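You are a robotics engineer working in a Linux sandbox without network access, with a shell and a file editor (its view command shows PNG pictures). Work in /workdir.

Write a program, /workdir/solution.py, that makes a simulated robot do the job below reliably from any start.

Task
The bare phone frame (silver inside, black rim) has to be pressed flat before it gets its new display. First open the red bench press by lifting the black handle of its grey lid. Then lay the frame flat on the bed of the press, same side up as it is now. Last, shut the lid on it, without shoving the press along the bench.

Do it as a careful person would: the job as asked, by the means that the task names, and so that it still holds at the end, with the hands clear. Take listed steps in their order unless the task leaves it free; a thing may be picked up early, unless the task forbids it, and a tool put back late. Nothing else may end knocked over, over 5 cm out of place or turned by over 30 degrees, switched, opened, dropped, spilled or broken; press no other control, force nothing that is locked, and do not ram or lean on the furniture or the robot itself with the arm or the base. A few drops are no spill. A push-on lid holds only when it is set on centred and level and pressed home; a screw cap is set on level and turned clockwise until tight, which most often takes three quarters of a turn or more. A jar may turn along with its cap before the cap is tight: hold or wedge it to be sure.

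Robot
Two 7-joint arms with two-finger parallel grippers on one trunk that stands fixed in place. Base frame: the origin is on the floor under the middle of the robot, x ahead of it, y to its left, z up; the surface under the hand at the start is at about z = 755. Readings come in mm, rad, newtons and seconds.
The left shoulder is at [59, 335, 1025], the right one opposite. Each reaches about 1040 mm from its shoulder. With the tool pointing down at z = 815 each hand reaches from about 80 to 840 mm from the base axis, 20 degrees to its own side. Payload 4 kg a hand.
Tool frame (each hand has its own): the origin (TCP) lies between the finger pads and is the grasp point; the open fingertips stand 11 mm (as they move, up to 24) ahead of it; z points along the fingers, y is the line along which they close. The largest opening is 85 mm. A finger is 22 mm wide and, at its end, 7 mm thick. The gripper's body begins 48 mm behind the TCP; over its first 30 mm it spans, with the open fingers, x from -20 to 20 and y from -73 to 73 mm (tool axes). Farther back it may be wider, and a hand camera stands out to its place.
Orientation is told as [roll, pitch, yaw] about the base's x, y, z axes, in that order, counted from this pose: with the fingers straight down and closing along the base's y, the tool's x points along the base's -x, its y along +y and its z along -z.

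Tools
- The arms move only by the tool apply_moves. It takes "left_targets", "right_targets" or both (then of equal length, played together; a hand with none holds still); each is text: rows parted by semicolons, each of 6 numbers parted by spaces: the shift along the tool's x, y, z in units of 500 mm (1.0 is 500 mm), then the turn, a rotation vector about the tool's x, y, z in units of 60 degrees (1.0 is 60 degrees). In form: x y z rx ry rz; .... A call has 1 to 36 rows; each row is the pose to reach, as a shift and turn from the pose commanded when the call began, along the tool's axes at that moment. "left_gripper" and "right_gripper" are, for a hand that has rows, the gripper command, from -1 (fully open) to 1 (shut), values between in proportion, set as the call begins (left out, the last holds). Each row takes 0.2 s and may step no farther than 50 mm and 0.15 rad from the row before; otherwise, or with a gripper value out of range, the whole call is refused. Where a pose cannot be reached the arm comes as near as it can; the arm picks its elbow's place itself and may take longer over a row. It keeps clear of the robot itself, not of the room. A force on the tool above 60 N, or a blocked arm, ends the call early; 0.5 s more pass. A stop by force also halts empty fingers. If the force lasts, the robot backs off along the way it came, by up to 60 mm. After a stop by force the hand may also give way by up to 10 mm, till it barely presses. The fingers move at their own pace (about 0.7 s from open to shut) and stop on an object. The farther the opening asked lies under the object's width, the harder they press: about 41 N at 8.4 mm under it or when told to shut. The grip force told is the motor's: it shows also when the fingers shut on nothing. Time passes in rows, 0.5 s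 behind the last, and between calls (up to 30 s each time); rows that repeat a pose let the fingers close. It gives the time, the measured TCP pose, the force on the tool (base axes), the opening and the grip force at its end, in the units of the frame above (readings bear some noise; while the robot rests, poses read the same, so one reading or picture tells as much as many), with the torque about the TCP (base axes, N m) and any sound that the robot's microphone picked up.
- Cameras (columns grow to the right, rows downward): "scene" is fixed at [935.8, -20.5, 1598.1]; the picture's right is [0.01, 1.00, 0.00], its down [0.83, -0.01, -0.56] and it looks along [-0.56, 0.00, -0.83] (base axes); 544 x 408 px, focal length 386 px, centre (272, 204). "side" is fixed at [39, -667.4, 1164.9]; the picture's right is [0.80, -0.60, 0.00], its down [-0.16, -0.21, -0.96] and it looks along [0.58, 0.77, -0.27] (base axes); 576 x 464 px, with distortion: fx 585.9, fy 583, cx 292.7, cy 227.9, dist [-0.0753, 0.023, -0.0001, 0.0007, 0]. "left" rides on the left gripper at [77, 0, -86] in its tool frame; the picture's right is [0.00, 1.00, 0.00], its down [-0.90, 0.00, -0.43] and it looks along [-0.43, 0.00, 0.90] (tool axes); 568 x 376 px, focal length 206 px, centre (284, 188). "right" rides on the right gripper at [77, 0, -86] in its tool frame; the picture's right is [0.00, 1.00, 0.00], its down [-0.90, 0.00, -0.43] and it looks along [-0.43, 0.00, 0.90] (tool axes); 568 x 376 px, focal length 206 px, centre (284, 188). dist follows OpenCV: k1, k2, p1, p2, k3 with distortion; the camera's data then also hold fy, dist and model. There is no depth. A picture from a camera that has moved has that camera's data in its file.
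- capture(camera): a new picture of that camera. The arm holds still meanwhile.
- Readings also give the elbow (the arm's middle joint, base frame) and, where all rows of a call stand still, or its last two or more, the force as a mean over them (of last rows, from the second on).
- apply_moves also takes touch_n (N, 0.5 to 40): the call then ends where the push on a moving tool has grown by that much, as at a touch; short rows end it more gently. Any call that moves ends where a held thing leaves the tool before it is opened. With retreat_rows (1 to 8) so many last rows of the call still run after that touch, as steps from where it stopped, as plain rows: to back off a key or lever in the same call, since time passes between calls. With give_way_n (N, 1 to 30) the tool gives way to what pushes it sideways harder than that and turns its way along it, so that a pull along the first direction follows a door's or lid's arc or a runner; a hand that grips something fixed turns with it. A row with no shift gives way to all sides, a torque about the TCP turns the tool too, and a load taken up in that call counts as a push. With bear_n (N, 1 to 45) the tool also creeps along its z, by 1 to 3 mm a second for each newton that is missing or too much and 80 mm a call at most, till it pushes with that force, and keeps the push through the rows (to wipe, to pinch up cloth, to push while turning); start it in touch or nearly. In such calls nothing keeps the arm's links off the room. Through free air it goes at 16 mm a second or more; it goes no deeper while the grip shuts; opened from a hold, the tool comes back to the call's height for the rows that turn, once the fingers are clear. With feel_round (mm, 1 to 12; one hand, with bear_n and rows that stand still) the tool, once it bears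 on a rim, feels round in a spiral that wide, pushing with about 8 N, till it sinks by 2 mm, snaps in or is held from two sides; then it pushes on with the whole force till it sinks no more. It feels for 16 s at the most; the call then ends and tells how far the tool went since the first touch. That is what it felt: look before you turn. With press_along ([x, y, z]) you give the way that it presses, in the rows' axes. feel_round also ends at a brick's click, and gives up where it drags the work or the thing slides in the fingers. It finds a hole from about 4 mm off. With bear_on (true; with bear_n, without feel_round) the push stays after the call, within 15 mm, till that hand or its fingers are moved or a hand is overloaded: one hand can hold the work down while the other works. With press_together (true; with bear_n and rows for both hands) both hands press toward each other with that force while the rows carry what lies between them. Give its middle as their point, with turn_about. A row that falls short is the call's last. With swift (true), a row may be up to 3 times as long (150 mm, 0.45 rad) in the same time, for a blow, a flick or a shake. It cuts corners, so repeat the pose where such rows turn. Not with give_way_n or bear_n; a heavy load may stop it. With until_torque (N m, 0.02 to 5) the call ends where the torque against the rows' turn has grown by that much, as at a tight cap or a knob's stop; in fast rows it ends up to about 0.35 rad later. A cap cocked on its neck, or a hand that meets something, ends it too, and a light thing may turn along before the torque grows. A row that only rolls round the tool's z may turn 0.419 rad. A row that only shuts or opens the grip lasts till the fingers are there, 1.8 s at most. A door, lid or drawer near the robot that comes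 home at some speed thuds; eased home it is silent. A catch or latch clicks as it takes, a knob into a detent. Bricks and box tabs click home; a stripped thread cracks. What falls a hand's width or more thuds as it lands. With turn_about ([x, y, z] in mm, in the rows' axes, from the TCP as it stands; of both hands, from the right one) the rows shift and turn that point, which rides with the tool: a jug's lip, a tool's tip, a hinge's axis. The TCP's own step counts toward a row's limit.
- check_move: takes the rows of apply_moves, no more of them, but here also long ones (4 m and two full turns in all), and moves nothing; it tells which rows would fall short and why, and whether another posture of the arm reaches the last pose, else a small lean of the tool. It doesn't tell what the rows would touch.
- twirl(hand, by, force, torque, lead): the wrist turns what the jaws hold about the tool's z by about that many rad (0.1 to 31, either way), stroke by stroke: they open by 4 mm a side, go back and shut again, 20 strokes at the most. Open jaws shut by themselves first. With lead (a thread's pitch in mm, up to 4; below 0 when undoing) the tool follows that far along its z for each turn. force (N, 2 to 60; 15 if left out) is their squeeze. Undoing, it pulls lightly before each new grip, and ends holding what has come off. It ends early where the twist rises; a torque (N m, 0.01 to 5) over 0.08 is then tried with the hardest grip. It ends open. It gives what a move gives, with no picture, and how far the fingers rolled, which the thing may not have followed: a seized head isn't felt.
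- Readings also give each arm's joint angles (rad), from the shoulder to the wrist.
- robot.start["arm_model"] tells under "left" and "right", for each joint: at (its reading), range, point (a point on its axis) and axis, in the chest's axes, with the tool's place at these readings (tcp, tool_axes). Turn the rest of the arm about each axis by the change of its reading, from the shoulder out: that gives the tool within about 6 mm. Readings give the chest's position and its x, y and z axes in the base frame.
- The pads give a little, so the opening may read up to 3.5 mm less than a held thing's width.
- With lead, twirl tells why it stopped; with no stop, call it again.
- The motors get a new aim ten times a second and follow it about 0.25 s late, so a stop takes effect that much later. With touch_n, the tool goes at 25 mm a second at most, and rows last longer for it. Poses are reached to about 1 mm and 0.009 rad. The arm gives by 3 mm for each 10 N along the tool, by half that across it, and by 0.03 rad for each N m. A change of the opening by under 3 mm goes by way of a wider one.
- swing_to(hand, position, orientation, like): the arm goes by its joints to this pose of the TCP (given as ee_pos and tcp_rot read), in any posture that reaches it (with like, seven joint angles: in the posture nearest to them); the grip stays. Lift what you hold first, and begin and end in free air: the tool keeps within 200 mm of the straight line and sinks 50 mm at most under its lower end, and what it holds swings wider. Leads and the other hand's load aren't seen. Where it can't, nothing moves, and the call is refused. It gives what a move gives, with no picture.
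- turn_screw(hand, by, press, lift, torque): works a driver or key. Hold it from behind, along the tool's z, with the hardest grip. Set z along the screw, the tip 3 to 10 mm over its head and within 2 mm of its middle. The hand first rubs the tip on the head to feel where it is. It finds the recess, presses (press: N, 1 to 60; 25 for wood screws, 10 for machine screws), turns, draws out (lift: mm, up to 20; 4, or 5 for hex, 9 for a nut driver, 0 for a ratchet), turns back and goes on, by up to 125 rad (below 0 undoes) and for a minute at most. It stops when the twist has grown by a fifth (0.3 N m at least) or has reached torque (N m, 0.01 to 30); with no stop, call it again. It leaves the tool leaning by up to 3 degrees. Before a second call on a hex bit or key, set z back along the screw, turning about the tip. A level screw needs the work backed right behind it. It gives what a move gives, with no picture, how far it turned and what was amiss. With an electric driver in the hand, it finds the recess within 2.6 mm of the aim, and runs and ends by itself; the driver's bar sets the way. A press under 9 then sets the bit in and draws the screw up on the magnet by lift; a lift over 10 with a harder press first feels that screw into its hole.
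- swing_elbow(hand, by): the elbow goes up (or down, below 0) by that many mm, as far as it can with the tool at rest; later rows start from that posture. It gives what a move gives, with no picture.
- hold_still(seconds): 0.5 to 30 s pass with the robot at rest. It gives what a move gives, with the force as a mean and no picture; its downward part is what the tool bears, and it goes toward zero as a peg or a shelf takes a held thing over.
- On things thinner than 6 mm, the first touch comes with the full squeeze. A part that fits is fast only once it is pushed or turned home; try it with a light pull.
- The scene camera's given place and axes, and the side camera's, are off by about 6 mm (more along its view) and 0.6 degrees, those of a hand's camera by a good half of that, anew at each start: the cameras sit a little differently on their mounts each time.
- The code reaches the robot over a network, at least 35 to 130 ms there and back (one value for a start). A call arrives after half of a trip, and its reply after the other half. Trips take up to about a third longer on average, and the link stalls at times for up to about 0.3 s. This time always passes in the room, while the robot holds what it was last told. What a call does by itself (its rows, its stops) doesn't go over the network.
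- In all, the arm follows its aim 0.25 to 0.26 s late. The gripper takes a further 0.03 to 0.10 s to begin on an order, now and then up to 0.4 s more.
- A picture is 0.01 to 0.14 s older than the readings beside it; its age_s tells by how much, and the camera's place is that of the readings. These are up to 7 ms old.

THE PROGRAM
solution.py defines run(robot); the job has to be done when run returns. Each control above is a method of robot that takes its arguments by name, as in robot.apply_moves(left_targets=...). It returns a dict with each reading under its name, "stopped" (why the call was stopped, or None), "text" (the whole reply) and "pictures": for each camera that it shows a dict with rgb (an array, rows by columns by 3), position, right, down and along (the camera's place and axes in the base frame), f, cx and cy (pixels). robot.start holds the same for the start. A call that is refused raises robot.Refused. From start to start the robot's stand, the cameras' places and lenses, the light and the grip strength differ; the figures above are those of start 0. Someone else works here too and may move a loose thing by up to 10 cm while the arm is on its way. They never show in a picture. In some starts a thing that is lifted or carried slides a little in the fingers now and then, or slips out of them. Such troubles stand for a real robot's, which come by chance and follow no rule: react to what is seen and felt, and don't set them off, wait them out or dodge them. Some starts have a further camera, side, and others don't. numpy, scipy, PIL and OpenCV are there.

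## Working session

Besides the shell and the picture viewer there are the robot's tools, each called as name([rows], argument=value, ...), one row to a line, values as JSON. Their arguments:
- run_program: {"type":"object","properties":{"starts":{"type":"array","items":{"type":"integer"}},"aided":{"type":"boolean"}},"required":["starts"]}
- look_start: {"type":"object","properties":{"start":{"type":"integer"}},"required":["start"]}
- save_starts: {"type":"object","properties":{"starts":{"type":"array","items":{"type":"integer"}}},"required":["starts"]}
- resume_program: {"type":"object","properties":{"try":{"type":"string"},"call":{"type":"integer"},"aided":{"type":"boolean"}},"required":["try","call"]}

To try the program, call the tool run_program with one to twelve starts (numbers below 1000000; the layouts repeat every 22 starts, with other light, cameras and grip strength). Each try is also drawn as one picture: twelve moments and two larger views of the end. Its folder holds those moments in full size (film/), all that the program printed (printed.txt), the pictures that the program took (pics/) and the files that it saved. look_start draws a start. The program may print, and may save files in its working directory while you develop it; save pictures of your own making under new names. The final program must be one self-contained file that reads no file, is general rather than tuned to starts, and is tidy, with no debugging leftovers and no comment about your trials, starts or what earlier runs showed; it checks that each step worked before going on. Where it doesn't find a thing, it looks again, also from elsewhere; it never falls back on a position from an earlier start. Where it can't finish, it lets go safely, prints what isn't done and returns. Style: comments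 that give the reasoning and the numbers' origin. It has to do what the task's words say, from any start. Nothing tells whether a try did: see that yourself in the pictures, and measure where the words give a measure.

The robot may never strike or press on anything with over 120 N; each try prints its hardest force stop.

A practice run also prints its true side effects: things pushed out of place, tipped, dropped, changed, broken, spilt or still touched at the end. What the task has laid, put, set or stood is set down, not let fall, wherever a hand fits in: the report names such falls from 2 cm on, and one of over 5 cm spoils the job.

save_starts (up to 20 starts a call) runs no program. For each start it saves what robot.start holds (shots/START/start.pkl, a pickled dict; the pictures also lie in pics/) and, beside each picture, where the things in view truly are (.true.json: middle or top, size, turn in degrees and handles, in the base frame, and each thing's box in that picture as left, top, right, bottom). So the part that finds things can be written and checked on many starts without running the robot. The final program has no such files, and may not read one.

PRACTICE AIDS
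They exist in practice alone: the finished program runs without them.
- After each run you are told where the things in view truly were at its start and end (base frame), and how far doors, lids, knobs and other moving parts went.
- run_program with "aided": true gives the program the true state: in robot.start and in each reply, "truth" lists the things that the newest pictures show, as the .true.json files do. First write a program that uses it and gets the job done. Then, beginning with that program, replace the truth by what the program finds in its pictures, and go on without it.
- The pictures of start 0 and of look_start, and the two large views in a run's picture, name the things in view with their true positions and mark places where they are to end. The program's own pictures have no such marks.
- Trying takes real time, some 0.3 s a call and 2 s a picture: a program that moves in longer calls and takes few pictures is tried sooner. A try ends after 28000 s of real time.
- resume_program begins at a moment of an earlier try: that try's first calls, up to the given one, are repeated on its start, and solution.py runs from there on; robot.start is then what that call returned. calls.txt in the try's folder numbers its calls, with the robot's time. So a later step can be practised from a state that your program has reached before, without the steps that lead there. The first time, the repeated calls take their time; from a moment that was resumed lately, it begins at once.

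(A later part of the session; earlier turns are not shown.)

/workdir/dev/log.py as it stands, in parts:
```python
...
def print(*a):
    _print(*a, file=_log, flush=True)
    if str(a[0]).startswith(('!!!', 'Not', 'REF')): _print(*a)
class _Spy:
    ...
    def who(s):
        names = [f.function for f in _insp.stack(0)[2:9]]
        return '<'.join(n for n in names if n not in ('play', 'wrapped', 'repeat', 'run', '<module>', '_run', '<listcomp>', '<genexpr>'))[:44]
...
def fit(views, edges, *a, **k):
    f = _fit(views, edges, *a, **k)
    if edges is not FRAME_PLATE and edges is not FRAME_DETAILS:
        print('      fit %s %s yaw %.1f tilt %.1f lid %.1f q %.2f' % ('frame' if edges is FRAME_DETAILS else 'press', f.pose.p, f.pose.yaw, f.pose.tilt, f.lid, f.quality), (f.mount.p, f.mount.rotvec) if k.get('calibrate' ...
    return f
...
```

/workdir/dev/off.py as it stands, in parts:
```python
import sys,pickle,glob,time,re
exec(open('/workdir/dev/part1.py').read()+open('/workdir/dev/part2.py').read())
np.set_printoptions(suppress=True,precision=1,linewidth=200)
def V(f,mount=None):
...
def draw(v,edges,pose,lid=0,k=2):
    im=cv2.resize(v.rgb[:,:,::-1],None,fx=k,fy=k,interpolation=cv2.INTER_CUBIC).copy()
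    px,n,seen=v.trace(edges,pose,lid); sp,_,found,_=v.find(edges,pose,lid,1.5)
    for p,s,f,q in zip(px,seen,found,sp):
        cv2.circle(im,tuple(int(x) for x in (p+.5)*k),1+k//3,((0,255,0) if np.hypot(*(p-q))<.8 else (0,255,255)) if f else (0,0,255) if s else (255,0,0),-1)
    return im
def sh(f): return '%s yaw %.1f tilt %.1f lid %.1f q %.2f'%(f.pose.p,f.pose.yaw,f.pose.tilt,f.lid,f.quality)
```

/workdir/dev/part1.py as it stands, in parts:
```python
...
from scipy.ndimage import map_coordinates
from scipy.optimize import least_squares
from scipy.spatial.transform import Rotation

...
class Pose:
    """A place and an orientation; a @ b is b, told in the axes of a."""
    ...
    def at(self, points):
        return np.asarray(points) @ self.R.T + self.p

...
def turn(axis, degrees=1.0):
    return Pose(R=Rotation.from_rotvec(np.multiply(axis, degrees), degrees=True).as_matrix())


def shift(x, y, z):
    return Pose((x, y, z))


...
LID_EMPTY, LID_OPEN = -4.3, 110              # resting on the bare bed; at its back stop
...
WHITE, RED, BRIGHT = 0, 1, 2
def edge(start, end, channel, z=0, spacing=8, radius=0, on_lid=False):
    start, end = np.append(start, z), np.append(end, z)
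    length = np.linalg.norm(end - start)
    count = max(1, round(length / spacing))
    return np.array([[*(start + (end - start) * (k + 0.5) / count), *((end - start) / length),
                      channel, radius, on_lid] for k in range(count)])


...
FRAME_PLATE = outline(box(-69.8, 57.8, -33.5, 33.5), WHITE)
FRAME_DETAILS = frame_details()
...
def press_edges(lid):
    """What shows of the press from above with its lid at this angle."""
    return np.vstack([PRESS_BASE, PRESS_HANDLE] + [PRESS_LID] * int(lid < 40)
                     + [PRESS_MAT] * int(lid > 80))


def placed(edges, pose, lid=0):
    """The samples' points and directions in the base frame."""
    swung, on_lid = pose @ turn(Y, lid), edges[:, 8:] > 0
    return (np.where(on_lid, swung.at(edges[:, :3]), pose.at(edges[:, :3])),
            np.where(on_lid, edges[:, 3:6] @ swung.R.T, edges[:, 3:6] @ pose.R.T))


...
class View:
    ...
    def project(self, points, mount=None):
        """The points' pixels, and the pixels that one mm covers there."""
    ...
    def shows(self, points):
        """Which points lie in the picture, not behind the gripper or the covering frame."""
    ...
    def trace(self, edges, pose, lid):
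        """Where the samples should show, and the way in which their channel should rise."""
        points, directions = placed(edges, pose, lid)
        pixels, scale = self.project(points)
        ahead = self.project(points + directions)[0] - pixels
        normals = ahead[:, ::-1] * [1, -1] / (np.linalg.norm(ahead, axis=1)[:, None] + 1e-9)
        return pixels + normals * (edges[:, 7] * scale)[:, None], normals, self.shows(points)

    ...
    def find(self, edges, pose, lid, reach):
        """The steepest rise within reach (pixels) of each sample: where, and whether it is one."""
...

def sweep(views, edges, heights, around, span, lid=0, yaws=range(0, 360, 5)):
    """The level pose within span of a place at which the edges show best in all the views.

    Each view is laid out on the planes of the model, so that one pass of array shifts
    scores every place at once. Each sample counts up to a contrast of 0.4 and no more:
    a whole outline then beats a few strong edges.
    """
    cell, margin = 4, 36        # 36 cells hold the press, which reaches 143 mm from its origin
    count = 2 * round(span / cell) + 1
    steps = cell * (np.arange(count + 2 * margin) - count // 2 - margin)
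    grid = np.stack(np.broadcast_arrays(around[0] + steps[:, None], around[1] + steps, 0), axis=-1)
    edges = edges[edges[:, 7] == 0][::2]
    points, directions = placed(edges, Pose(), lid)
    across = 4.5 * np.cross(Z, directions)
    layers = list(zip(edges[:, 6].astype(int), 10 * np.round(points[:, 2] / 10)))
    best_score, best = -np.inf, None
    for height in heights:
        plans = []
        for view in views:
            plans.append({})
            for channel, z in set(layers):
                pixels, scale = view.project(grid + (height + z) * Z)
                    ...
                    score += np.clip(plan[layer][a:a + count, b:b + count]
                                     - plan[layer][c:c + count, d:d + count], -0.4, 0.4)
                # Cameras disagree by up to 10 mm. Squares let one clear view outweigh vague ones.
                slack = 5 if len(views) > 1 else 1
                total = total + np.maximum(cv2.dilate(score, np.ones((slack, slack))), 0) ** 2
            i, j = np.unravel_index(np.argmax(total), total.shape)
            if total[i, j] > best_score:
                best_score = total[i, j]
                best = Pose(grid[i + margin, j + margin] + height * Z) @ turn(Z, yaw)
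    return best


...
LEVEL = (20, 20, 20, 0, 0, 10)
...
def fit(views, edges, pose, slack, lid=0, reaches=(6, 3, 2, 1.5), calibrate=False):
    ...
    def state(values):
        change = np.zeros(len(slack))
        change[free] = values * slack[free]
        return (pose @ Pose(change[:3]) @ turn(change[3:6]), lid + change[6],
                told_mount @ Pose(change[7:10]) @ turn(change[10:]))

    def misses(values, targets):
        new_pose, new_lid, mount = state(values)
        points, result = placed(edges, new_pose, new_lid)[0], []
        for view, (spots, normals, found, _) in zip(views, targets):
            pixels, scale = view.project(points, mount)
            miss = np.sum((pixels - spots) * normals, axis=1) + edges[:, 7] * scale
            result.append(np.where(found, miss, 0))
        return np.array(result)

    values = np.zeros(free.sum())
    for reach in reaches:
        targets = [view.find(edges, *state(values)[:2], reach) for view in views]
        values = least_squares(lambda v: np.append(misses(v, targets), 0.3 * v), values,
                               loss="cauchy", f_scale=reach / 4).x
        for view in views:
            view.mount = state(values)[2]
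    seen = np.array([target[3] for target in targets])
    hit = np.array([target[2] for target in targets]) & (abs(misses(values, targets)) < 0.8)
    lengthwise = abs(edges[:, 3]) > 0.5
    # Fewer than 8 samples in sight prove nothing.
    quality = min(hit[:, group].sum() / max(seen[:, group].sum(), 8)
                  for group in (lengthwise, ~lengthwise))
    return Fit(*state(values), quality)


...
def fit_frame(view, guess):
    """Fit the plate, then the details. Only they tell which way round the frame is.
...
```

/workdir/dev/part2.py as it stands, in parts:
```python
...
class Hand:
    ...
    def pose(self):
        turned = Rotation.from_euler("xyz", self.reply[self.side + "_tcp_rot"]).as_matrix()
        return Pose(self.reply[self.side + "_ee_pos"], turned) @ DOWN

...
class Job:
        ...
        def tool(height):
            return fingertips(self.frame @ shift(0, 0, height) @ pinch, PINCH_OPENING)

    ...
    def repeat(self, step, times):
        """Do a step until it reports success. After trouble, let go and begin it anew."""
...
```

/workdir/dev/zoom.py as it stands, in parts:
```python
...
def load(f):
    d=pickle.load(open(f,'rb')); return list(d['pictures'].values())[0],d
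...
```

View /tmp/m.png

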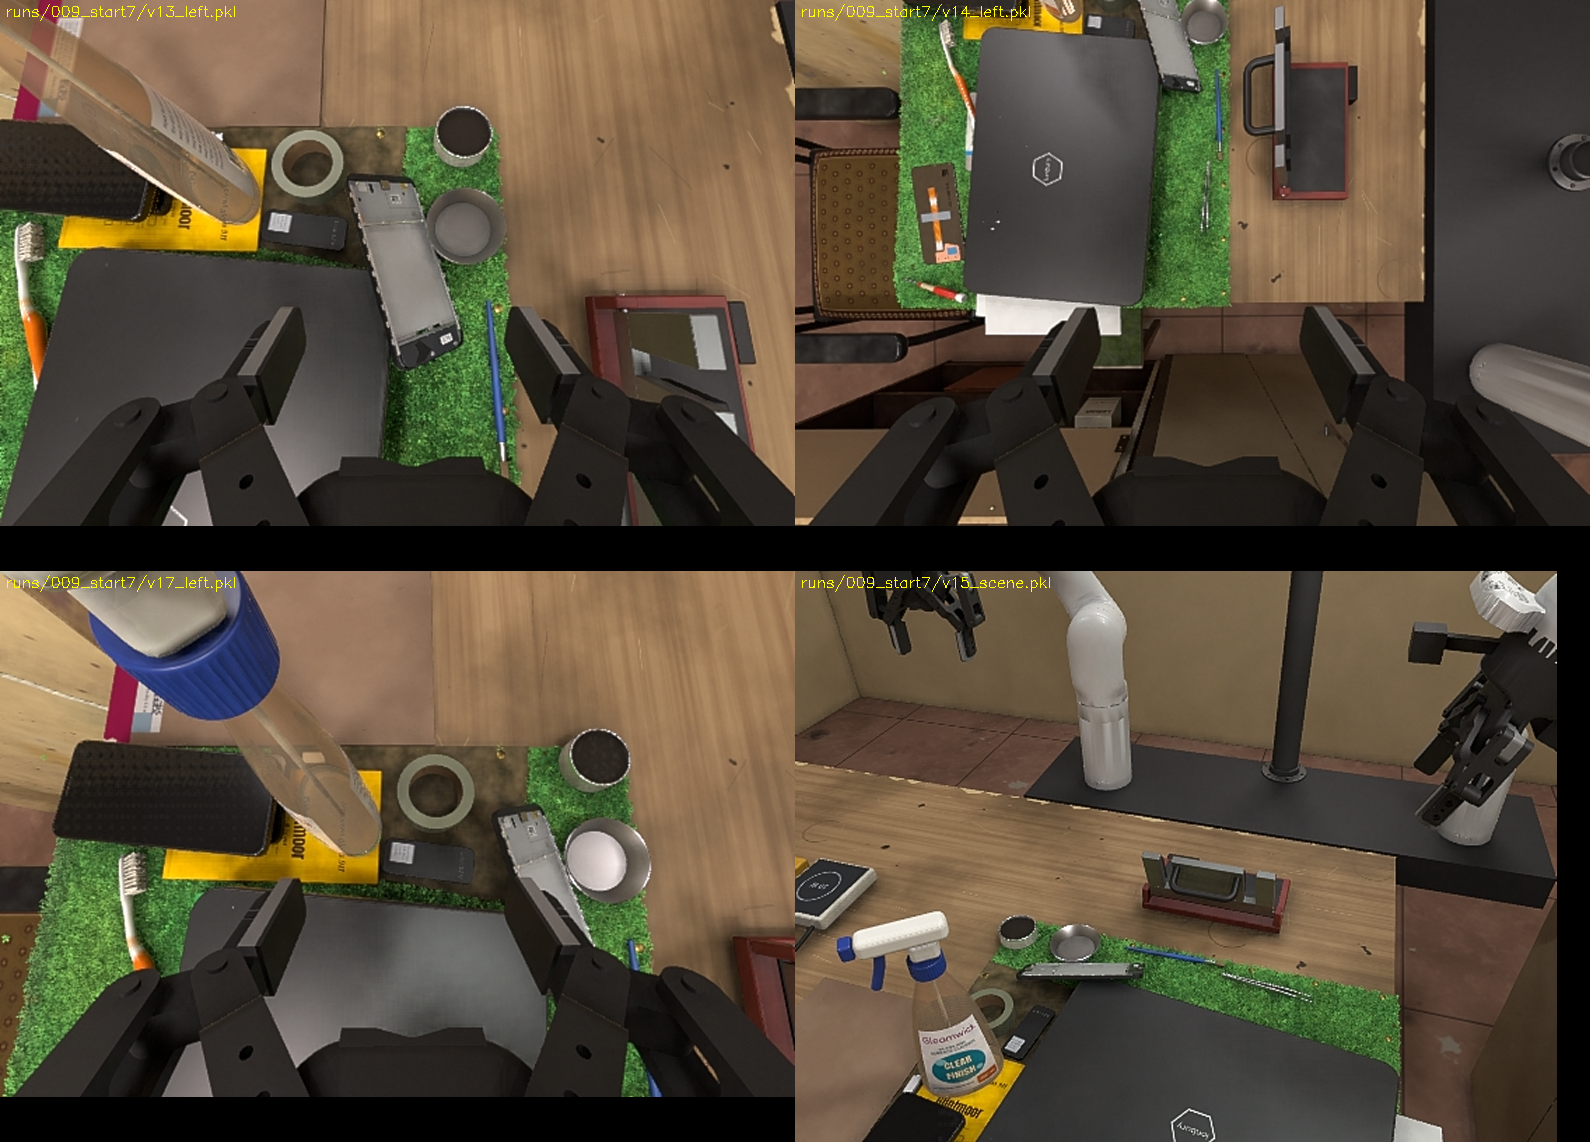

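```bash
cd /workdir && cat > dev/t_cal.py <<'E'
exec(open('/workdir/dev/off.py').read())
runs=[r for r in sorted(glob.glob('runs/00[789]_*'))]
for r in runs:
    vs=[V(f,Pose()) for f in sorted(glob.glob(r+'/v*_left.pkl'))[:8]]
    P=vs[0].press
    cal=[v for v in vs if 'find_press' in v.who and 'guesses' not in v.who][:3]
    if len(cal)<3 or max(np.linalg.norm(v.tool.p[:2]-P.p[:2]) for v in cal)>200: print(r,'skip',len(cal)); continue
    out=[]
    for use in (cal,cal+[vs[0]],cal+[vs[0]]+[v for v in vs if 'see_press' in v.who][:1]):
        for v in use: v.mount=Pose()
        g=fit([cal[0]],press_edges(LID_EMPTY),P@shift(3,-3,0),LEVEL,LID_EMPTY,reaches=(8,5,3,2,1.5))
        g2=fit([cal[2]],press_edges(LID_EMPTY),g.pose,LEVEL,LID_EMPTY,reaches=(8,5,3,2,1.5))
        f=fit(use,press_edges(LID_EMPTY),g2.pose,LEVEL,LID_EMPTY,reaches=(8,5,3,2,1.5),calibrate=True)
        out.append('%s y%5.2f q%.2f m%s%s'%(f.pose.p-P.p,f.pose.yaw,f.quality,f.mount.p,f.mount.rotvec))
    print(r[5:],'q%.2f %.2f'%(g.quality,g2.quality),' | '.join(out))
E
python dev/t_cal.py
```

```text
007_start1 q0.89 0.77 [0.5 0.5 0.6] y 0.35 q0.83 m[-1.6  2.4  2. ][-0.2  0.  -0.5] | [0.6 0.2 0.3] y 0.11 q0.82 m[-0.9  3.4  2.3][ 0.1 -0.2 -0.3] | [0.6 0.1 0.5] y 0.05 q0.84 m[-0.7  2.9  2.2][-0.  -0.3 -0.2]
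008_start2 q0.87 0.74 [-0.3  1.9  0.1] y 1.19 q0.81 m[0.4 0.8 3.3][ 0.1  0.2 -1.2] | [-0.2  0.9 -0.2] y 0.21 q0.82 m[-0.1  1.   3.4][ 0.1  0.1 -0.3] | [-0.3  0.9 -0.1] y 0.23 q0.80 m[-0.1  0.9  3.4][ 0.1  0.1 -0.3]
008_start3 q0.82 0.69 [-0.2  0.1 -0.2] y 0.51 q0.81 m[-1.3 -1.6  0.2][-0.2  0.1 -0.4] | [-0.2 -0.1 -0.2] y 0.29 q0.78 m[-1.7 -1.6  0.2][-0.2  0.1 -0.1] | [-0.2 -0.7 -0.3] y-0.03 q0.76 m[-1.6 -0.9  0.5][-0.1  0.   0.1]
008_start4 q0.95 0.98 [ 41.2  -1.6 -84. ] y 0.12 q0.94 m[-1.6 -0.4 88.6][-0.6  0.2 -0.2] | [ 18.4 -17.7 -84.5] y-0.10 q0.90 m[-16.6 -19.2  79.2][-0.2  0.  -0.1] | [  7.3  -8.8 -49.1] y-1.22 q0.89 m[ -5.5 -16.1  42.6][-0.7 -0.4  1. ]
008_start5 q0.83 0.74 [0.9 1.  0.6] y 0.58 q0.81 m[ 2.2  0.7 -2.1][-0.1  0.  -0.7] | [0.9 0.7 0.2] y 0.22 q0.80 m[ 1.6  1.3 -1.9][ 0.   0.1 -0.3] | [1.  0.6 0.2] y 0.20 q0.80 m[ 1.5  1.3 -1.8][ 0.   0.1 -0.3]
008_start6 q0.87 0.74 [0.8 0.3 0.1] y 0.35 q0.82 m[-1.5  3.6  0.9][-0.   0.   0.2] | [ 0.9  0.1 -0.1] y 0.11 q0.82 m[-2.6  4.2  1.1][0.1 0.2 0.5] | [ 1.  -0.1 -0.1] y-0.02 q0.81 m[-2.6  4.4  1.2][0.1 0.2 0.6]
008_start7 q0.87 0.82 [-0.1 -0.3 -0.2] y 0.09 q0.83 m[-2.4  0.2  0.7][-0.6 -0.2  0.4] | [-0.  -0.2 -0.4] y 0.09 q0.82 m[-3.1  1.2  1. ][-0.4 -0.   0.4] | [-0.  -0.3 -0.3] y 0.09 q0.81 m[-3.3  1.1  0.9][-0.4  0.   0.4]
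009_start10 q0.95 0.91 [ 5.6 -1.5 -6.3] y-0.49 q0.93 m[1.7 1.5 2.1][-0.1 -0.2  0.5] | [ 0.7 -1.  -7.8] y-0.82 q0.90 m[ 3.7 -2.1  1.4][ 0.2 -0.5  0.8] | [ 0.7 -1.  -7.8] y-0.82 q0.90 m[ 3.7 -2.1  1.4][ 0.2 -0.5  0.8]
009_start3 q0.85 0.67 [-0.6 -1.4  0.1] y-0.82 q0.78 m[-0.1 -2.5 -0.1][-0.4 -0.3  1. ] | [-0.5 -0.6 -0.2] y-0.07 q0.76 m[-1.3 -1.5  0.2][-0.2  0.   0.2] | [-0.4 -0.4 -0.1] y 0.05 q0.77 m[-1.4 -1.9  0.1][-0.3  0.1  0.1]
009_start6 q0.87 0.76 [0.9 0.2 0.4] y 0.05 q0.80 m[-2.2  3.9  0.7][-0.   0.1  0.5] | [0.9 0.2 0.3] y 0.09 q0.81 m[-3.   4.7  0.9][0.1 0.3 0.5] | [1.  0.1 0.3] y 0.01 q0.79 m[-2.9  4.9  1. ][0.2 0.3 0.5]
009_start7 q0.84 0.80 [-0.1 -0.5 -0.2] y 0.14 q0.83 m[-2.6  1.   1. ][-0.4 -0.1  0.3] | [-0.1 -0.5 -0.4] y 0.07 q0.81 m[-2.7  1.6  1.1][-0.3 -0.1  0.4] | [-0.1 -0.6 -0.3] y 0.06 q0.81 m[-2.7  1.5  1.1][-0.3 -0.1  0.4]
009_start8 q0.88 0.77 [ 1.4  0.3 -0.6] y 0.58 q0.83 m[-1.9  1.4  2.2][ 0.1  0.2 -0.4] | [ 1.4  0.  -0.8] y 0.21 q0.79 m[-2.3  1.7  2.3][ 0.1  0.2 -0.1] | [ 1.4 -0.  -0.7] y 0.24 q0.78 m[-2.3  1.5  2.2][ 0.1  0.2 -0.1]
009_start9 q0.84 0.85 [-1.6 57.5 11.2] y 0.80 q0.87 m[54.4  3.3 -1.7][-0.2  0.3 -0.6] | [-1.4  2.9  7.4] y 0.13 q0.87 m[1.3 3.  1.7][0.  0.  0.1] | [-1.4  2.9  7.4] y 0.13 q0.87 m[1.3 3.  1.7][0.  0.  0.1]
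```

```bash
cd /workdir && python - <<'E'
s=open('dev/part1.py').read()
s=s.replace('''def sweep(views, edges, heights, around, span, lid=0, yaws=range(0, 360, 5)):
    """The level pose within span of a place at which the edges show best in all the views.
''','''def sweep(views, edges, heights, around, span, lid=0, yaws=range(0, 360, 5), slope=Pose()):
    """The pose within span of a place at which the edges show best in all the views.
''')
s=s.replace("points, directions = placed(edges, Pose(), lid)\n    across","points, directions = placed(edges, slope, lid)\n    across")
s=s.replace("best = Pose(grid[i + margin, j + margin] + height * Z) @ turn(Z, yaw)\n","best = Pose(grid[i + margin, j + margin] + height * Z) @ turn(Z, yaw) @ slope\n")
s=s.replace('''        values = least_squares(lambda v: np.append(misses(v, targets), 0.3 * v), values,
                               loss="cauchy", f_scale=reach / 4).x
''','''        # The arc tangent caps the pull of a wrong edge. The whole slack costs as much as one
        # sample that is 0.3 pixels off, which is their scatter.
        cap = reach / 3
        values = least_squares(lambda v: np.append(cap * np.arctan(misses(v, targets) / cap), 0.3 * v),
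                               values).x
''')
open('dev/part1.py','w').write(s)
E
sed -i 's/for use in (cal,cal+\[vs\[0\]\],.*/for use in (cal,cal+[vs[0]]):/' dev/t_cal.py; time python dev/t_cal.py
cat > dev/t_tilt.py <<'E'
exec(open('/workdir/dev/off.py').read())
for f in ['runs/009_start7/v13_left.pkl','runs/009_start7/v17_left.pkl','runs/009_start7/v18_left.pkl','runs/009_start7/v14_left.pkl']:
    v=V(f); print(f,v.frame.p,v.frame.yaw,v.ftilt)
    for roll,pitch in [(0,0),(20,0),(40,0),(0,15),(20,15),(20,-15),(40,15),(40,-15)]:
        t=time.time()
        g=sweep([v],FRAME_PLATE,[770,790],(580,-175),130,slope=turn(Y,pitch)@turn(X,roll)); t1=time.time()-t
        r=fit_frame(v,g)
        print(roll,pitch,g.p,round(g.yaw),'->',sh(r),'%.2f %.2f'%(t1,time.time()-t))
E
python dev/t_tilt.py
```

```text
007_start1 q0.89 0.77 [0.5 0.5 0.6] y 0.30 q0.83 m[-1.5  2.4  2. ][-0.2 -0.  -0.4] | [0.6 0.2 0.3] y 0.11 q0.82 m[-0.9  3.4  2.3][ 0.1 -0.2 -0.3]
008_start2 q0.87 0.74 [-0.3  1.5  0. ] y 0.83 q0.81 m[0.3 0.6 3.2][ 0.   0.1 -0.9] | [-0.2  0.9 -0.2] y 0.21 q0.82 m[-0.1  1.   3.4][ 0.1  0.1 -0.2]
008_start3 q0.82 0.70 [-0.2  0.  -0.2] y 0.45 q0.81 m[-1.2 -1.6  0.2][-0.2  0.1 -0.3] | [-0.2 -0.1 -0.2] y 0.29 q0.78 m[-1.7 -1.6  0.2][-0.2  0.1 -0.1]
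008_start4 q0.95 0.98 [  3.7  -3.9 -22.5] y-0.05 q0.94 m[-3.4 -6.3 16.9][-0.3  0.1 -0. ] | [  4.5  -4.1 -22.8] y-0.24 q0.90 m[-2.5 -4.7 17.5][-0.1 -0.1  0.1]
008_start5 q0.83 0.74 [0.9 0.8 0.5] y 0.39 q0.81 m[ 2.2  0.7 -2.1][-0.1  0.  -0.5] | [0.9 0.7 0.2] y 0.21 q0.80 m[ 1.6  1.3 -1.8][ 0.   0.1 -0.3]
008_start6 q0.87 0.73 [0.8 0.3 0.1] y 0.35 q0.82 m[-1.6  3.6  0.9][-0.1  0.   0.2] | [ 0.9  0.2 -0.1] y 0.12 q0.82 m[-2.7  4.2  1.1][0.1 0.2 0.5]
008_start7 q0.87 0.82 [-0.1 -0.2 -0.2] y 0.12 q0.83 m[-2.3  0.3  0.8][-0.6 -0.2  0.3] | [-0.  -0.2 -0.4] y 0.09 q0.82 m[-3.1  1.2  1. ][-0.4 -0.   0.4]
009_start10 q0.95 0.91 [ 5.2 -1.4 -6.1] y-0.39 q0.93 m[1.6 1.3 1.7][-0.1 -0.2  0.5] | [ 1.2 -1.  -7.6] y-0.56 q0.90 m[ 3.1 -1.7  1.4][ 0.2 -0.4  0.6]
009_start3 q0.85 0.67 [-0.6 -1.3  0. ] y-0.63 q0.78 m[-0.1 -2.5 -0.1][-0.4 -0.3  0.8] | [-0.5 -0.7 -0.2] y-0.08 q0.74 m[-1.2 -1.5  0.2][-0.1  0.   0.2]
009_start6 q0.87 0.76 [0.9 0.2 0.4] y 0.13 q0.80 m[-2.2  4.   0.7][-0.   0.1  0.4] | [0.9 0.3 0.3] y 0.11 q0.81 m[-3.   4.6  0.8][0.1 0.3 0.5]
009_start7 q0.84 0.80 [-0.1 -0.4 -0.2] y 0.18 q0.83 m[-2.5  1.   0.9][-0.4 -0.1  0.3] | [-0.1 -0.5 -0.4] y 0.07 q0.81 m[-2.7  1.6  1.1][-0.3 -0.1  0.4]
009_start8 q0.88 0.77 [ 1.4  0.3 -0.6] y 0.50 q0.83 m[-1.8  1.4  2.1][ 0.   0.2 -0.4] | [ 1.4  0.  -0.8] y 0.22 q0.79 m[-2.3  1.6  2.3][ 0.1  0.2 -0.1]
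009_start9 q0.84 0.85 [-2.   9.3  7. ] y 0.21 q0.87 m[7.7 1.2 1.9][-0.2  0.  -0. ] | [-1.4  2.9  7.4] y 0.14 q0.87 m[1.2 2.9 1.7][0.  0.  0.1]
runs/009_start7/v13_left.pkl [ 578. -167.  786.] 106.0 36
0 0 [ 624. -211.  770.] 180 -> [ 622.1 -210.7  781.5] yaw -178.6 tilt 22.3 lid 0.0 q 0.36 0.21 2.80
20 0 [ 636. -215.  770.] 0 -> [ 620.4 -210.4  779.6] yaw 175.7 tilt 18.4 lid 0.0 q 0.36 0.68 4.31
40 0 [ 580. -167.  770.] 110 -> [ 579.6 -165.7  778.5] yaw 106.1 tilt 41.3 lid 0.0 q 0.51 0.50 3.26
0 15 [ 620. -211.  770.] 180 -> [ 628.1 -210.6  788.7] yaw 2.9 tilt 27.3 lid 0.0 q 0.32 0.24 2.95
20 15 [ 584. -187.  770.] -70 -> [ 576.7 -170.5  780.3] yaw 106.5 tilt 34.1 lid 0.0 q 0.47 0.32 2.19
20 -15 [ 580. -175.  770.] -70 -> [ 576.2 -167.9  785.7] yaw 106.4 tilt 35.0 lid 0.0 q 0.91 0.25 2.14
40 15 [ 580. -183.  790.] -75 -> [ 575.8 -168.6  785.5] yaw 106.1 tilt 36.5 lid 0.0 q 0.62 0.26 2.44
40 -15 [ 580. -167.  770.] 110 -> [ 579.7 -165.7  778.2] yaw 105.7 tilt 41.9 lid 0.0 q 0.49 0.28 3.75
runs/009_start7/v17_left.pkl [ 578. -167.  786.] 106.0 36
0 0 [ 624. -207.  770.] 180 -> [ 639.8 -205.3  780.5] yaw -5.0 tilt 6.1 lid 0.0 q 0.34 0.19 2.09
20 0 [ 636. -215.  770.] -5 -> [ 626.4 -209.3  783.3] yaw 173.3 tilt 32.9 lid 0.0 q 0.35 0.21 2.17
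40 0 [ 572. -187.  770.] -70 -> [ 579.3 -167.6  790.7] yaw 106.3 tilt 36.0 lid 0.0 q 0.78 0.23 1.22
0 15 [ 544. -191.  770.] -50 -> [ 550.5 -192.4  786.1] yaw -50.7 tilt 21.5 lid 0.0 q 0.31 0.24 2.88
20 15 [ 532. -191.  770.] -155 -> [ 563.  -185.2  805.6] yaw 27.3 tilt 27.1 lid 0.0 q 0.32 0.27 4.73
20 -15 [ 648. -123.  790.] -25 -> [ 661.3 -128.7  751.3] yaw -6.2 tilt 27.2 lid 0.0 q 0.00 0.35 2.95
40 15 [ 628. -207.  770.] 180 -> [ 627.3 -208.4  770.3] yaw 174.5 tilt 43.7 lid 0.0 q 0.31 0.29 3.80
40 -15 [ 568. -207.  790.] -5 -> [ 534.6 -206.6  752.6] yaw 173.0 tilt 35.1 lid 0.0 q 0.39 0.28 2.81
runs/009_start7/v18_left.pkl [ 578. -167.  786.] 106.0 36
0 0 [592. -47. 790.] -95 -> [592. -47. 790.] yaw -95.0 tilt 0.0 lid 0.0 q 0.00 0.20 0.35
20 0 [ 680. -135.  770.] 180 -> [ 681.5 -129.6  741.4] yaw 173.9 tilt 23.6 lid 0.0 q 0.00 0.23 2.73
40 0 [568. -47. 790.] -100 -> [568. -47. 790.] yaw -100.0 tilt 40.0 lid 0.0 q 0.00 0.30 0.49
0 15 [ 544. -191.  770.] 145 -> [ 567.2 -193.2  796.1] yaw -29.7 tilt 21.0 lid 0.0 q 0.30 0.27 2.10
20 15 [ 692. -135.  770.] 175 -> [ 703.8 -129.   725.1] yaw 171.0 tilt 31.1 lid 0.0 q 0.06 0.34 2.04
20 -15 [ 672. -135.  770.] 180 -> [ 664.3 -127.5  738.4] yaw 176.9 tilt 29.0 lid 0.0 q 0.00 0.29 2.79
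40 15 [ 684. -139.  790.] 180 -> [ 699.2 -143.9  752.5] yaw 169.9 tilt 51.9 lid 0.0 q 0.00 0.31 1.52
40 -15 [ 700. -139.  770.] -5 -> [ 710.8 -132.6  737.5] yaw -8.8 tilt 50.8 lid 0.0 q 0.05 0.32 2.01
runs/009_start7/v14_left.pkl [ 578. -167.  786.] 106.0 36
0 0 [ 688. -239.  790.] 90 -> [ 695.8 -269.1  768.4] yaw -103.3 tilt 12.5 lid 0.0 q 0.67 0.25 2.99
20 0 [ 596. -295.  770.] 90 -> [ 596. -295.  770.] yaw 90.0 tilt 20.0 lid 0.0 q 0.00 0.40 0.58
40 0 [ 580. -175.  790.] -70 -> [ 576.  -172.8  772.5] yaw 106.1 tilt 34.2 lid 0.0 q 0.68 0.23 1.28
0 15 [ 688. -247.  790.] 85 -> [ 699.6 -276.8  779.1] yaw -104.6 tilt 32.5 lid 0.0 q 0.73 0.25 1.85
20 15 [ 596. -299.  770.] 85 -> [ 586.8 -302.4  771.8] yaw 79.1 tilt 24.2 lid 0.0 q 0.12 0.36 1.47
20 -15 [ 688. -263.  790.] -95 -> [ 657.7 -204.8  851. ] yaw -95.7 tilt 16.9 lid 0.0 q 0.38 0.24 2.40
40 15 [ 528. -287.  770.] 90 -> [ 521.7 -289.7  780.5] yaw 85.0 tilt 39.7 lid 0.0 q 0.62 0.29 1.61
40 -15 [ 580. -187.  790.] -75 -> [ 575.8 -153.5  812. ] yaw 107.3 tilt 40.2 lid 0.0 q 0.70 0.63 3.66
real	0m26.636s
user	0m25.845s
sys	0m0.337s
```

```bash
cd /workdir && python - <<'E'
s=open('dev/part1.py').read()
a=s.index("    values = np.zeros(free.sum())\n"); b=s.index("    seen = np.array([target[3]")
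s=s[:a]+'''    values, unit = np.zeros(free.sum()), np.eye(free.sum())
    for reach in np.repeat(reaches, 3):
        targets = [view.find(edges, *state(values)[:2], reach) for view in views]
        miss = misses(values, targets).ravel()
        slopes = np.array([misses(values + 0.01 * row, targets).ravel() - miss for row in unit]) / 0.01
        step = 0 * values
        for _ in range(5):
            # Far misses are mostly other edges, and count less. The whole slack costs as much
            # as one sample that is off by 0.3 pixels, which is their scatter.
            weighted = slopes / (1 + (4 * (miss + step @ slopes) / reach) ** 2)
            step = -np.linalg.solve(weighted @ slopes.T + 0.3 ** 2 * unit,
                                    weighted @ miss + 0.3 ** 2 * values)
        values = values + step
        for view in views:
            view.mount = state(values)[2]
'''+s[b:]
s=s.replace("from scipy.optimize import least_squares\n","")
open('dev/part1.py','w').write(s)
E
time python dev/t_cal.py; python dev/t_tilt.py
```

```text
007_start1 q0.88 0.77 [0.5 0.4 0.6] y 0.28 q0.83 m[-1.5  2.2  2. ][-0.2 -0.  -0.4] | [0.6 0.2 0.3] y 0.10 q0.82 m[-0.9  3.4  2.3][ 0.1 -0.2 -0.3]
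008_start2 q0.87 0.74 [-0.3  1.5  0.1] y 0.81 q0.81 m[0.5 0.7 3.2][ 0.   0.1 -0.9] | [-0.2  0.9 -0.2] y 0.21 q0.82 m[-0.1  1.   3.4][ 0.1  0.1 -0.3]
008_start3 q0.82 0.70 [-0.2  0.1 -0.2] y 0.47 q0.82 m[-1.2 -1.6  0.1][-0.2  0.1 -0.3] | [-0.2 -0.1 -0.2] y 0.30 q0.79 m[-1.6 -1.6  0.2][-0.2  0.1 -0.2]
008_start4 q0.95 0.96 [  3.3  -3.1 -21. ] y-0.01 q0.94 m[-2.8 -5.8 15.4][-0.3  0.2 -0.1] | [  4.2  -3.6 -21.1] y-0.18 q0.90 m[-2.1 -4.3 15.9][-0.1 -0.1  0. ]
008_start5 q0.83 0.74 [0.9 0.8 0.6] y 0.37 q0.81 m[ 2.2  0.7 -2.1][-0.1  0.  -0.5] | [0.9 0.6 0.2] y 0.20 q0.80 m[ 1.6  1.3 -1.9][ 0.   0.1 -0.3]
008_start6 q0.87 0.74 [0.8 0.3 0.1] y 0.34 q0.82 m[-1.5  3.5  0.9][-0.1  0.   0.2] | [ 0.9  0.2 -0.1] y 0.13 q0.82 m[-2.7  4.2  1.1][0.1 0.2 0.5]
008_start7 q0.87 0.82 [-0.1 -0.2 -0.2] y 0.16 q0.83 m[-2.4  0.3  0.8][-0.6 -0.2  0.3] | [-0.  -0.3 -0.4] y 0.08 q0.82 m[-3.1  1.2  0.9][-0.4 -0.   0.4]
009_start10 q0.95 0.91 [ 5.  -1.5 -6. ] y-0.35 q0.93 m[1.5 1.  1.5][-0.1 -0.2  0.4] | [ 1.3 -1.  -7.5] y-0.49 q0.90 m[ 3.  -1.5  1.3][ 0.2 -0.4  0.5]
009_start3 q0.85 0.67 [-0.6 -1.2  0. ] y-0.61 q0.78 m[-0.  -2.5 -0.1][-0.4 -0.3  0.7] | [-0.5 -0.6 -0.2] y-0.07 q0.76 m[-1.3 -1.5  0.2][-0.2  0.   0.2]
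009_start6 q0.87 0.76 [0.9 0.2 0.4] y 0.12 q0.80 m[-2.2  3.9  0.7][-0.   0.1  0.4] | [0.9 0.2 0.3] y 0.10 q0.81 m[-3.   4.7  0.9][0.1 0.3 0.5]
009_start7 q0.84 0.80 [-0.1 -0.4 -0.2] y 0.20 q0.83 m[-2.5  0.9  0.9][-0.4 -0.2  0.3] | [-0.1 -0.6 -0.4] y 0.07 q0.81 m[-2.7  1.5  1.1][-0.3 -0.1  0.4]
009_start8 q0.88 0.76 [ 1.4  0.3 -0.6] y 0.47 q0.83 m[-1.9  1.4  2.1][ 0.   0.2 -0.3] | [ 1.4  0.  -0.8] y 0.21 q0.79 m[-2.3  1.7  2.3][ 0.1  0.2 -0.1]
009_start9 q0.84 0.85 [-2.1  9.   6.9] y 0.19 q0.87 m[7.4 1.1 1.9][-0.2  0.   0. ] | [-1.4  3.   7.4] y 0.14 q0.87 m[1.3 2.9 1.6][0.  0.  0.1]
runs/009_start7/v13_left.pkl [ 578. -167.  786.] 106.0 36
0 0 [ 624. -211.  770.] 180 -> [ 618.3 -210.   784.3] yaw -175.4 tilt 24.0 lid 0.0 q 0.36 0.26 0.65
20 0 [ 636. -215.  770.] 0 -> [ 634.9 -214.6  770. ] yaw -1.4 tilt 17.3 lid 0.0 q 0.34 0.22 0.66
40 0 [ 580. -167.  770.] 110 -> [ 580.2 -166.8  771.8] yaw 106.4 tilt 39.5 lid 0.0 q 0.42 0.31 0.73
0 15 [ 620. -211.  770.] 180 -> [ 618.3 -210.2  784.3] yaw -175.2 tilt 24.6 lid 0.0 q 0.34 0.22 0.60
20 15 [ 584. -187.  770.] -70 -> [ 576.1 -167.9  785.7] yaw 106.4 tilt 35.1 lid 0.0 q 0.91 0.24 0.62
20 -15 [ 580. -175.  770.] -70 -> [ 576.1 -167.9  785.6] yaw 106.4 tilt 35.0 lid 0.0 q 0.91 0.24 0.62
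40 15 [ 580. -183.  790.] -75 -> [ 576.1 -167.9  785.7] yaw 106.4 tilt 35.1 lid 0.0 q 0.91 0.33 0.78
40 -15 [ 580. -167.  770.] 110 -> [ 579.6 -165.8  777.9] yaw 106.6 tilt 40.5 lid 0.0 q 0.56 0.56 1.25
runs/009_start7/v17_left.pkl [ 578. -167.  786.] 106.0 36
0 0 [ 624. -207.  770.] 180 -> [ 628.5 -204.   782.1] yaw 178.9 tilt 13.7 lid 0.0 q 0.33 0.22 0.64
20 0 [ 636. -215.  770.] -5 -> [ 642.8 -212.7  784.1] yaw -4.5 tilt 33.6 lid 0.0 q 0.29 0.40 1.14
40 0 [ 572. -187.  770.] -70 -> [ 579.6 -167.5  791.4] yaw 106.2 tilt 36.2 lid 0.0 q 0.83 0.57 1.28
0 15 [ 544. -191.  770.] -50 -> [ 547.1 -193.4  779.4] yaw -47.4 tilt 13.8 lid 0.0 q 0.38 0.23 0.72
20 15 [ 532. -191.  770.] -155 -> [ 552.  -187.   791.8] yaw 25.5 tilt 26.5 lid 0.0 q 0.39 0.35 0.76
20 -15 [ 648. -123.  790.] -25 -> [ 662.  -128.7  751.7] yaw -6.2 tilt 27.4 lid 0.0 q 0.00 0.52 1.27
40 15 [ 628. -207.  770.] 180 -> [ 650.4 -206.4  786.3] yaw -10.4 tilt 61.2 lid 0.0 q 0.33 0.49 1.16
40 -15 [ 568. -207.  790.] -5 -> [ 535.  -206.6  754. ] yaw 172.4 tilt 36.2 lid 0.0 q 0.41 0.28 0.81
runs/009_start7/v18_left.pkl [ 578. -167.  786.] 106.0 36
0 0 [592. -47. 790.] -95 -> [592. -47. 790.] yaw -95.0 tilt 0.0 lid 0.0 q 0.00 0.36 0.80
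20 0 [ 680. -135.  770.] 180 -> [ 682.  -126.5  721.8] yaw 173.4 tilt 27.2 lid 0.0 q 0.00 0.26 0.73
40 0 [568. -47. 790.] -100 -> [568. -47. 790.] yaw -100.0 tilt 40.0 lid 0.0 q 0.00 0.53 1.15
0 15 [ 544. -191.  770.] 145 -> [ 534.9 -191.9  760.2] yaw 147.2 tilt 12.4 lid 0.0 q 0.38 0.24 0.65
20 15 [ 692. -135.  770.] 175 -> [ 705.  -129.3  729.7] yaw 171.5 tilt 29.6 lid 0.0 q 0.00 0.28 0.65
20 -15 [ 672. -135.  770.] 180 -> [ 662.  -126.1  729.1] yaw 177.8 tilt 31.0 lid 0.0 q 0.00 0.27 0.65
40 15 [ 684. -139.  790.] 180 -> [ 710.5 -146.   750.6] yaw -9.5 tilt 53.1 lid 0.0 q 0.08 0.28 0.67
40 -15 [ 700. -139.  770.] -5 -> [ 712.  -133.3  742.4] yaw -7.3 tilt 49.5 lid 0.0 q 0.15 0.28 0.68
runs/009_start7/v14_left.pkl [ 578. -167.  786.] 106.0 36
0 0 [ 688. -239.  790.] 90 -> [ 712.1 -309.2  720.5] yaw -104.2 tilt 3.6 lid 0.0 q 0.67 0.24 0.61
20 0 [ 596. -295.  770.] 90 -> [ 596. -295.  770.] yaw 90.0 tilt 20.0 lid 0.0 q 0.00 0.25 0.64
40 0 [ 580. -175.  790.] -70 -> [ 576.2 -172.7  772.6] yaw 106.3 tilt 34.3 lid 0.0 q 0.68 0.26 0.67
0 15 [ 688. -247.  790.] 85 -> [ 720.8 -327.7  709.9] yaw -103.6 tilt 18.2 lid 0.0 q 0.73 0.27 0.64
20 15 [ 596. -299.  770.] 85 -> [ 587.4 -302.3  772.1] yaw 79.3 tilt 24.2 lid 0.0 q 0.12 0.27 0.68
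20 -15 [ 688. -263.  790.] -95 -> [ 686.8 -262.   788.6] yaw -96.9 tilt 24.3 lid 0.0 q 0.25 0.26 0.66
40 15 [ 528. -287.  770.] 90 -> [ 537.2 -281.3  780.9] yaw 98.9 tilt 40.7 lid 0.0 q 0.50 0.26 0.65
40 -15 [ 580. -187.  790.] -75 -> [ 575.8 -151.   816.3] yaw 107.4 tilt 40.4 lid 0.0 q 0.71 0.25 0.69
real	0m31.820s
user	0m23.536s
sys	0m1.463s
```

```bash
cd /workdir && cat > dev/t_share.py <<'E'
exec(open('/workdir/dev/off.py').read())
import collections
S=collections.defaultdict(list)
for f in sorted(glob.glob('runs/00[789]_*/v*_left.pkl')):
    v=V(f)
    if not v.frame or v.ftilt>5: continue
    if 'start7' in f and int(f.split('/v')[1][:2])>12: continue
    r=fit_frame(v,v.frame@shift(2,-2,1))
    seen=v.trace(FRAME_DETAILS,r.pose,0)[2]; L=abs(FRAME_DETAILS[:,3])>.5
    pts=r.pose.at([(x,y,0) for x in range(-28,46,8) for y in range(-24,25,8)]); ok=v.shows(pts); px=v.project(pts)[0][ok]
    if ok.sum()<3: continue
    rd,wh,gr=[map_coordinates(v.log[c],[px[:,1],px[:,0]],order=1) for c in (RED,WHITE,BRIGHT)]
    key=v.who.replace('look<','')[:28]+(' bed' if v.frame.p[0]<500 else '')
    S[key].append((r.quality,seen[L].mean(),seen[~L].mean(),np.linalg.norm(r.pose.p-v.frame.p),np.median(rd),np.median(gr-wh),np.median(abs(wh-np.median(wh)))))
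np.set_printoptions(precision=2)
for k,a in S.items():
    a=np.array(a); print('%-34s n%3d'%(k,len(a)),'min',a.min(0),'med',np.median(a,0),'max',a.max(0))
E
time python dev/t_share.py; python - <<'E'
import pickle
d=pickle.load(open('/workdir/shots/0/start.pkl','rb'))
for j in d['arm_model']['left']['joints'] if 'joints' in d['arm_model']['left'] else [d['arm_model']['left']]: print(j)
E
```

```text
look_from<guesses<find_press       n 17 min [ 0.8   0.36  0.51  1.8  -0.07  0.    0.01] med [ 0.84  1.    1.    9.51 -0.02  0.02  0.02] max [ 1.    1.    1.   16.32  0.04  0.07  0.04]
look_from<find_press<open_li       n 50 min [ 0.67  0.2   0.16  3.21 -0.07  0.    0.  ] med [ 0.9   0.45  0.47 12.19 -0.02  0.02  0.01] max [ 1.    1.    1.   29.77  0.05  0.07  0.05]
look_from<see_press<swing_li       n 24 min [ 0.87  1.    1.    2.95 -0.07  0.    0.01] med [ 0.93  1.    1.    4.56 -0.    0.03  0.01] max [1.   1.   1.   8.23 0.04 0.07 0.02]
look_from<guesses<find_frame       n 12 min [ 0.76  0.36  0.49  2.16 -0.07  0.    0.01] med [ 0.88  1.    1.    5.53 -0.    0.02  0.02] max [ 1.    1.    1.   11.01  0.04  0.07  0.04]
look_from<find_frame<lay_fra       n 26 min [ 0.76  0.98  1.    0.73 -0.07  0.    0.02] med [0.96 1.   1.   1.64 0.04 0.02 0.03] max [1.   1.   1.   6.34 0.04 0.07 0.05]
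pick_up<lay_frame                  n 39 min [ 0.65  0.7   0.51  0.12 -0.07  0.01  0.02] med [1.   0.84 0.51 0.89 0.03 0.02 0.08] max [1.   0.91 0.62 2.7  0.03 0.07 0.17]
carry<bring_to_bed<lay_frame       n 13 min [ 0.96  0.5   0.51  0.29 -0.07  0.01  0.07] med [1.   0.52 0.51 1.23 0.   0.03 0.15] max [1.   0.57 0.51 2.4  0.05 0.07 0.21]
carry<bring_to_bed<lay_frame bed   n 18 min [ 0.96  0.5   0.51  0.52 -0.06  0.01  0.05] med [ 0.98  0.52  0.51  1.09 -0.01  0.04  0.1 ] max [1.   0.55 0.51 2.21 0.05 0.06 0.14]
look_from<find_frame<lay_fra bed   n 17 min [ 0.84  1.    1.    0.4  -0.07  0.    0.02] med [ 0.98  1.    1.    1.85 -0.01  0.04  0.04] max [1.   1.   1.   4.1  0.04 0.07 0.05]
look_from<see_press<swing_li bed   n 16 min [ 0.45  1.    1.    1.01 -0.07  0.    0.03] med [ 0.74  1.    1.    6.69 -0.03  0.05  0.04] max [ 0.98  1.    1.   26.69  0.03  0.07  0.07]
pick_up<lay_frame bed              n  2 min [1.   0.73 0.51 0.79 0.03 0.02 0.02] med [1.   0.77 0.51 1.21 0.04 0.02 0.06] max [1.   0.82 0.51 1.64 0.04 0.02 0.1 ]
{'at': [-0.17017, 0.33912, -0.83758, 1.49226, 0.25255, 1.42244, 2.46545], 'range': [[-3.05433, 3.05433], [-2.19911, 2.19911], [-3.05433, 3.05433], [0.03491, 2.53073], [-3.05433, 3.05433], [-2.04204, 2.04204], [-3.05433, 3.05433]], 'point': [[60.0, 330.0, -128.4], [59.1, 335.3, 0.0], [127.0, 353.4, 198.4], [192.3, 360.3, 398.4], [349.4, 226.4, 369.1], [431.0, 160.6, 353.5], [430.8, 160.5, 186.0]], 'axis': [[0.0, 0.0, -1.0], [-0.1694, 0.9855, 0.0], [0.3278, 0.0563, 0.9431], [0.5772, 0.7783, -0.2471], [0.7714, -0.619, -0.1479], [0.6259, 0.7799, -0.0001], [-0.0001, 0.0, -1.0]], 'slides': [False, False, False, False, False, False, False], 'tcp': [430.8, 160.5, 44.0], 'tool_axes': [[-1.0, 0.0001, 0.0001], [0.0001, 1.0, 0.0], [-0.0001, 0.0, -1.0]]}
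real	2m3.165s
user	1m49.930s
sys	0m1.019s
```

```bash
cd /workdir && cat > dev/t_low.py <<'E'
exec(open('/workdir/dev/off.py').read())
ims=[]
for f in sorted(glob.glob('runs/00[789]_*/v*_left.pkl')):
    v=V(f)
    if not v.frame or v.ftilt>5: continue
    if 'start7' in f and int(f.split('/v')[1][:2])>12: continue
    if not ('pick_up' in v.who or 'look_from<find_frame' in v.who): continue
    r=fit_frame(v,v.frame@shift(2,-2,1))
    if r.quality<0.88:
        print(f,v.who,v.frame.p,v.frame.yaw,sh(r))
        im=draw(v,FRAME_DETAILS,r.pose,k=2)[:600,300:836]; ims.append(im)
while len(ims)%3: ims.append(ims[0]*0)
cv2.imwrite('/tmp/m.png',np.vstack([np.hstack(ims[i:i+3]) for i in range(0,min(len(ims),6),3)]))
E
time python dev/t_low.py
```

```text
runs/008_start5/v09_left.pkl look<look_from<find_frame<lay_frame [695.  21. 798.] 89.99999999999999 [695.   21.3 800.7] yaw 90.4 tilt 1.8 lid 0.0 q 0.76
runs/008_start5/v15_left.pkl look<look_from<find_frame<lay_frame [341.  12. 781.] 88.0 [342.1  13.8 784.5] yaw 88.6 tilt 1.6 lid 0.0 q 0.84
runs/008_start6/v13_left.pkl look<look_from<find_frame<lay_frame [594.  11. 770.] 96.00000000000001 [594.1  11.9 776.3] yaw 96.0 tilt 4.2 lid 0.0 q 0.87
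runs/008_start6/v16_left.pkl look<pick_up<lay_frame [594.  11. 770.] 96.00000000000001 [593.9  10.4 771.1] yaw 96.1 tilt 2.2 lid 0.0 q 0.74
runs/008_start6/v30_left.pkl look<pick_up<lay_frame [594.  11. 770.] 96.00000000000001 [593.9  10.3 771.5] yaw 96.1 tilt 2.6 lid 0.0 q 0.65
runs/008_start6/v36_left.pkl look<pick_up<lay_frame [594.  11. 770.] 96.00000000000001 [594.1  10.2 770.1] yaw 96.1 tilt 2.4 lid 0.0 q 0.79
runs/009_start6/v25_left.pkl look<look_from<find_frame<lay_frame [415.   8. 781.] 89.99999999999999 [415.7   8.6 783.4] yaw 90.2 tilt 1.3 lid 0.0 q 0.87
real	0m46.987s
user	0m40.441s
sys	0m1.207s
```

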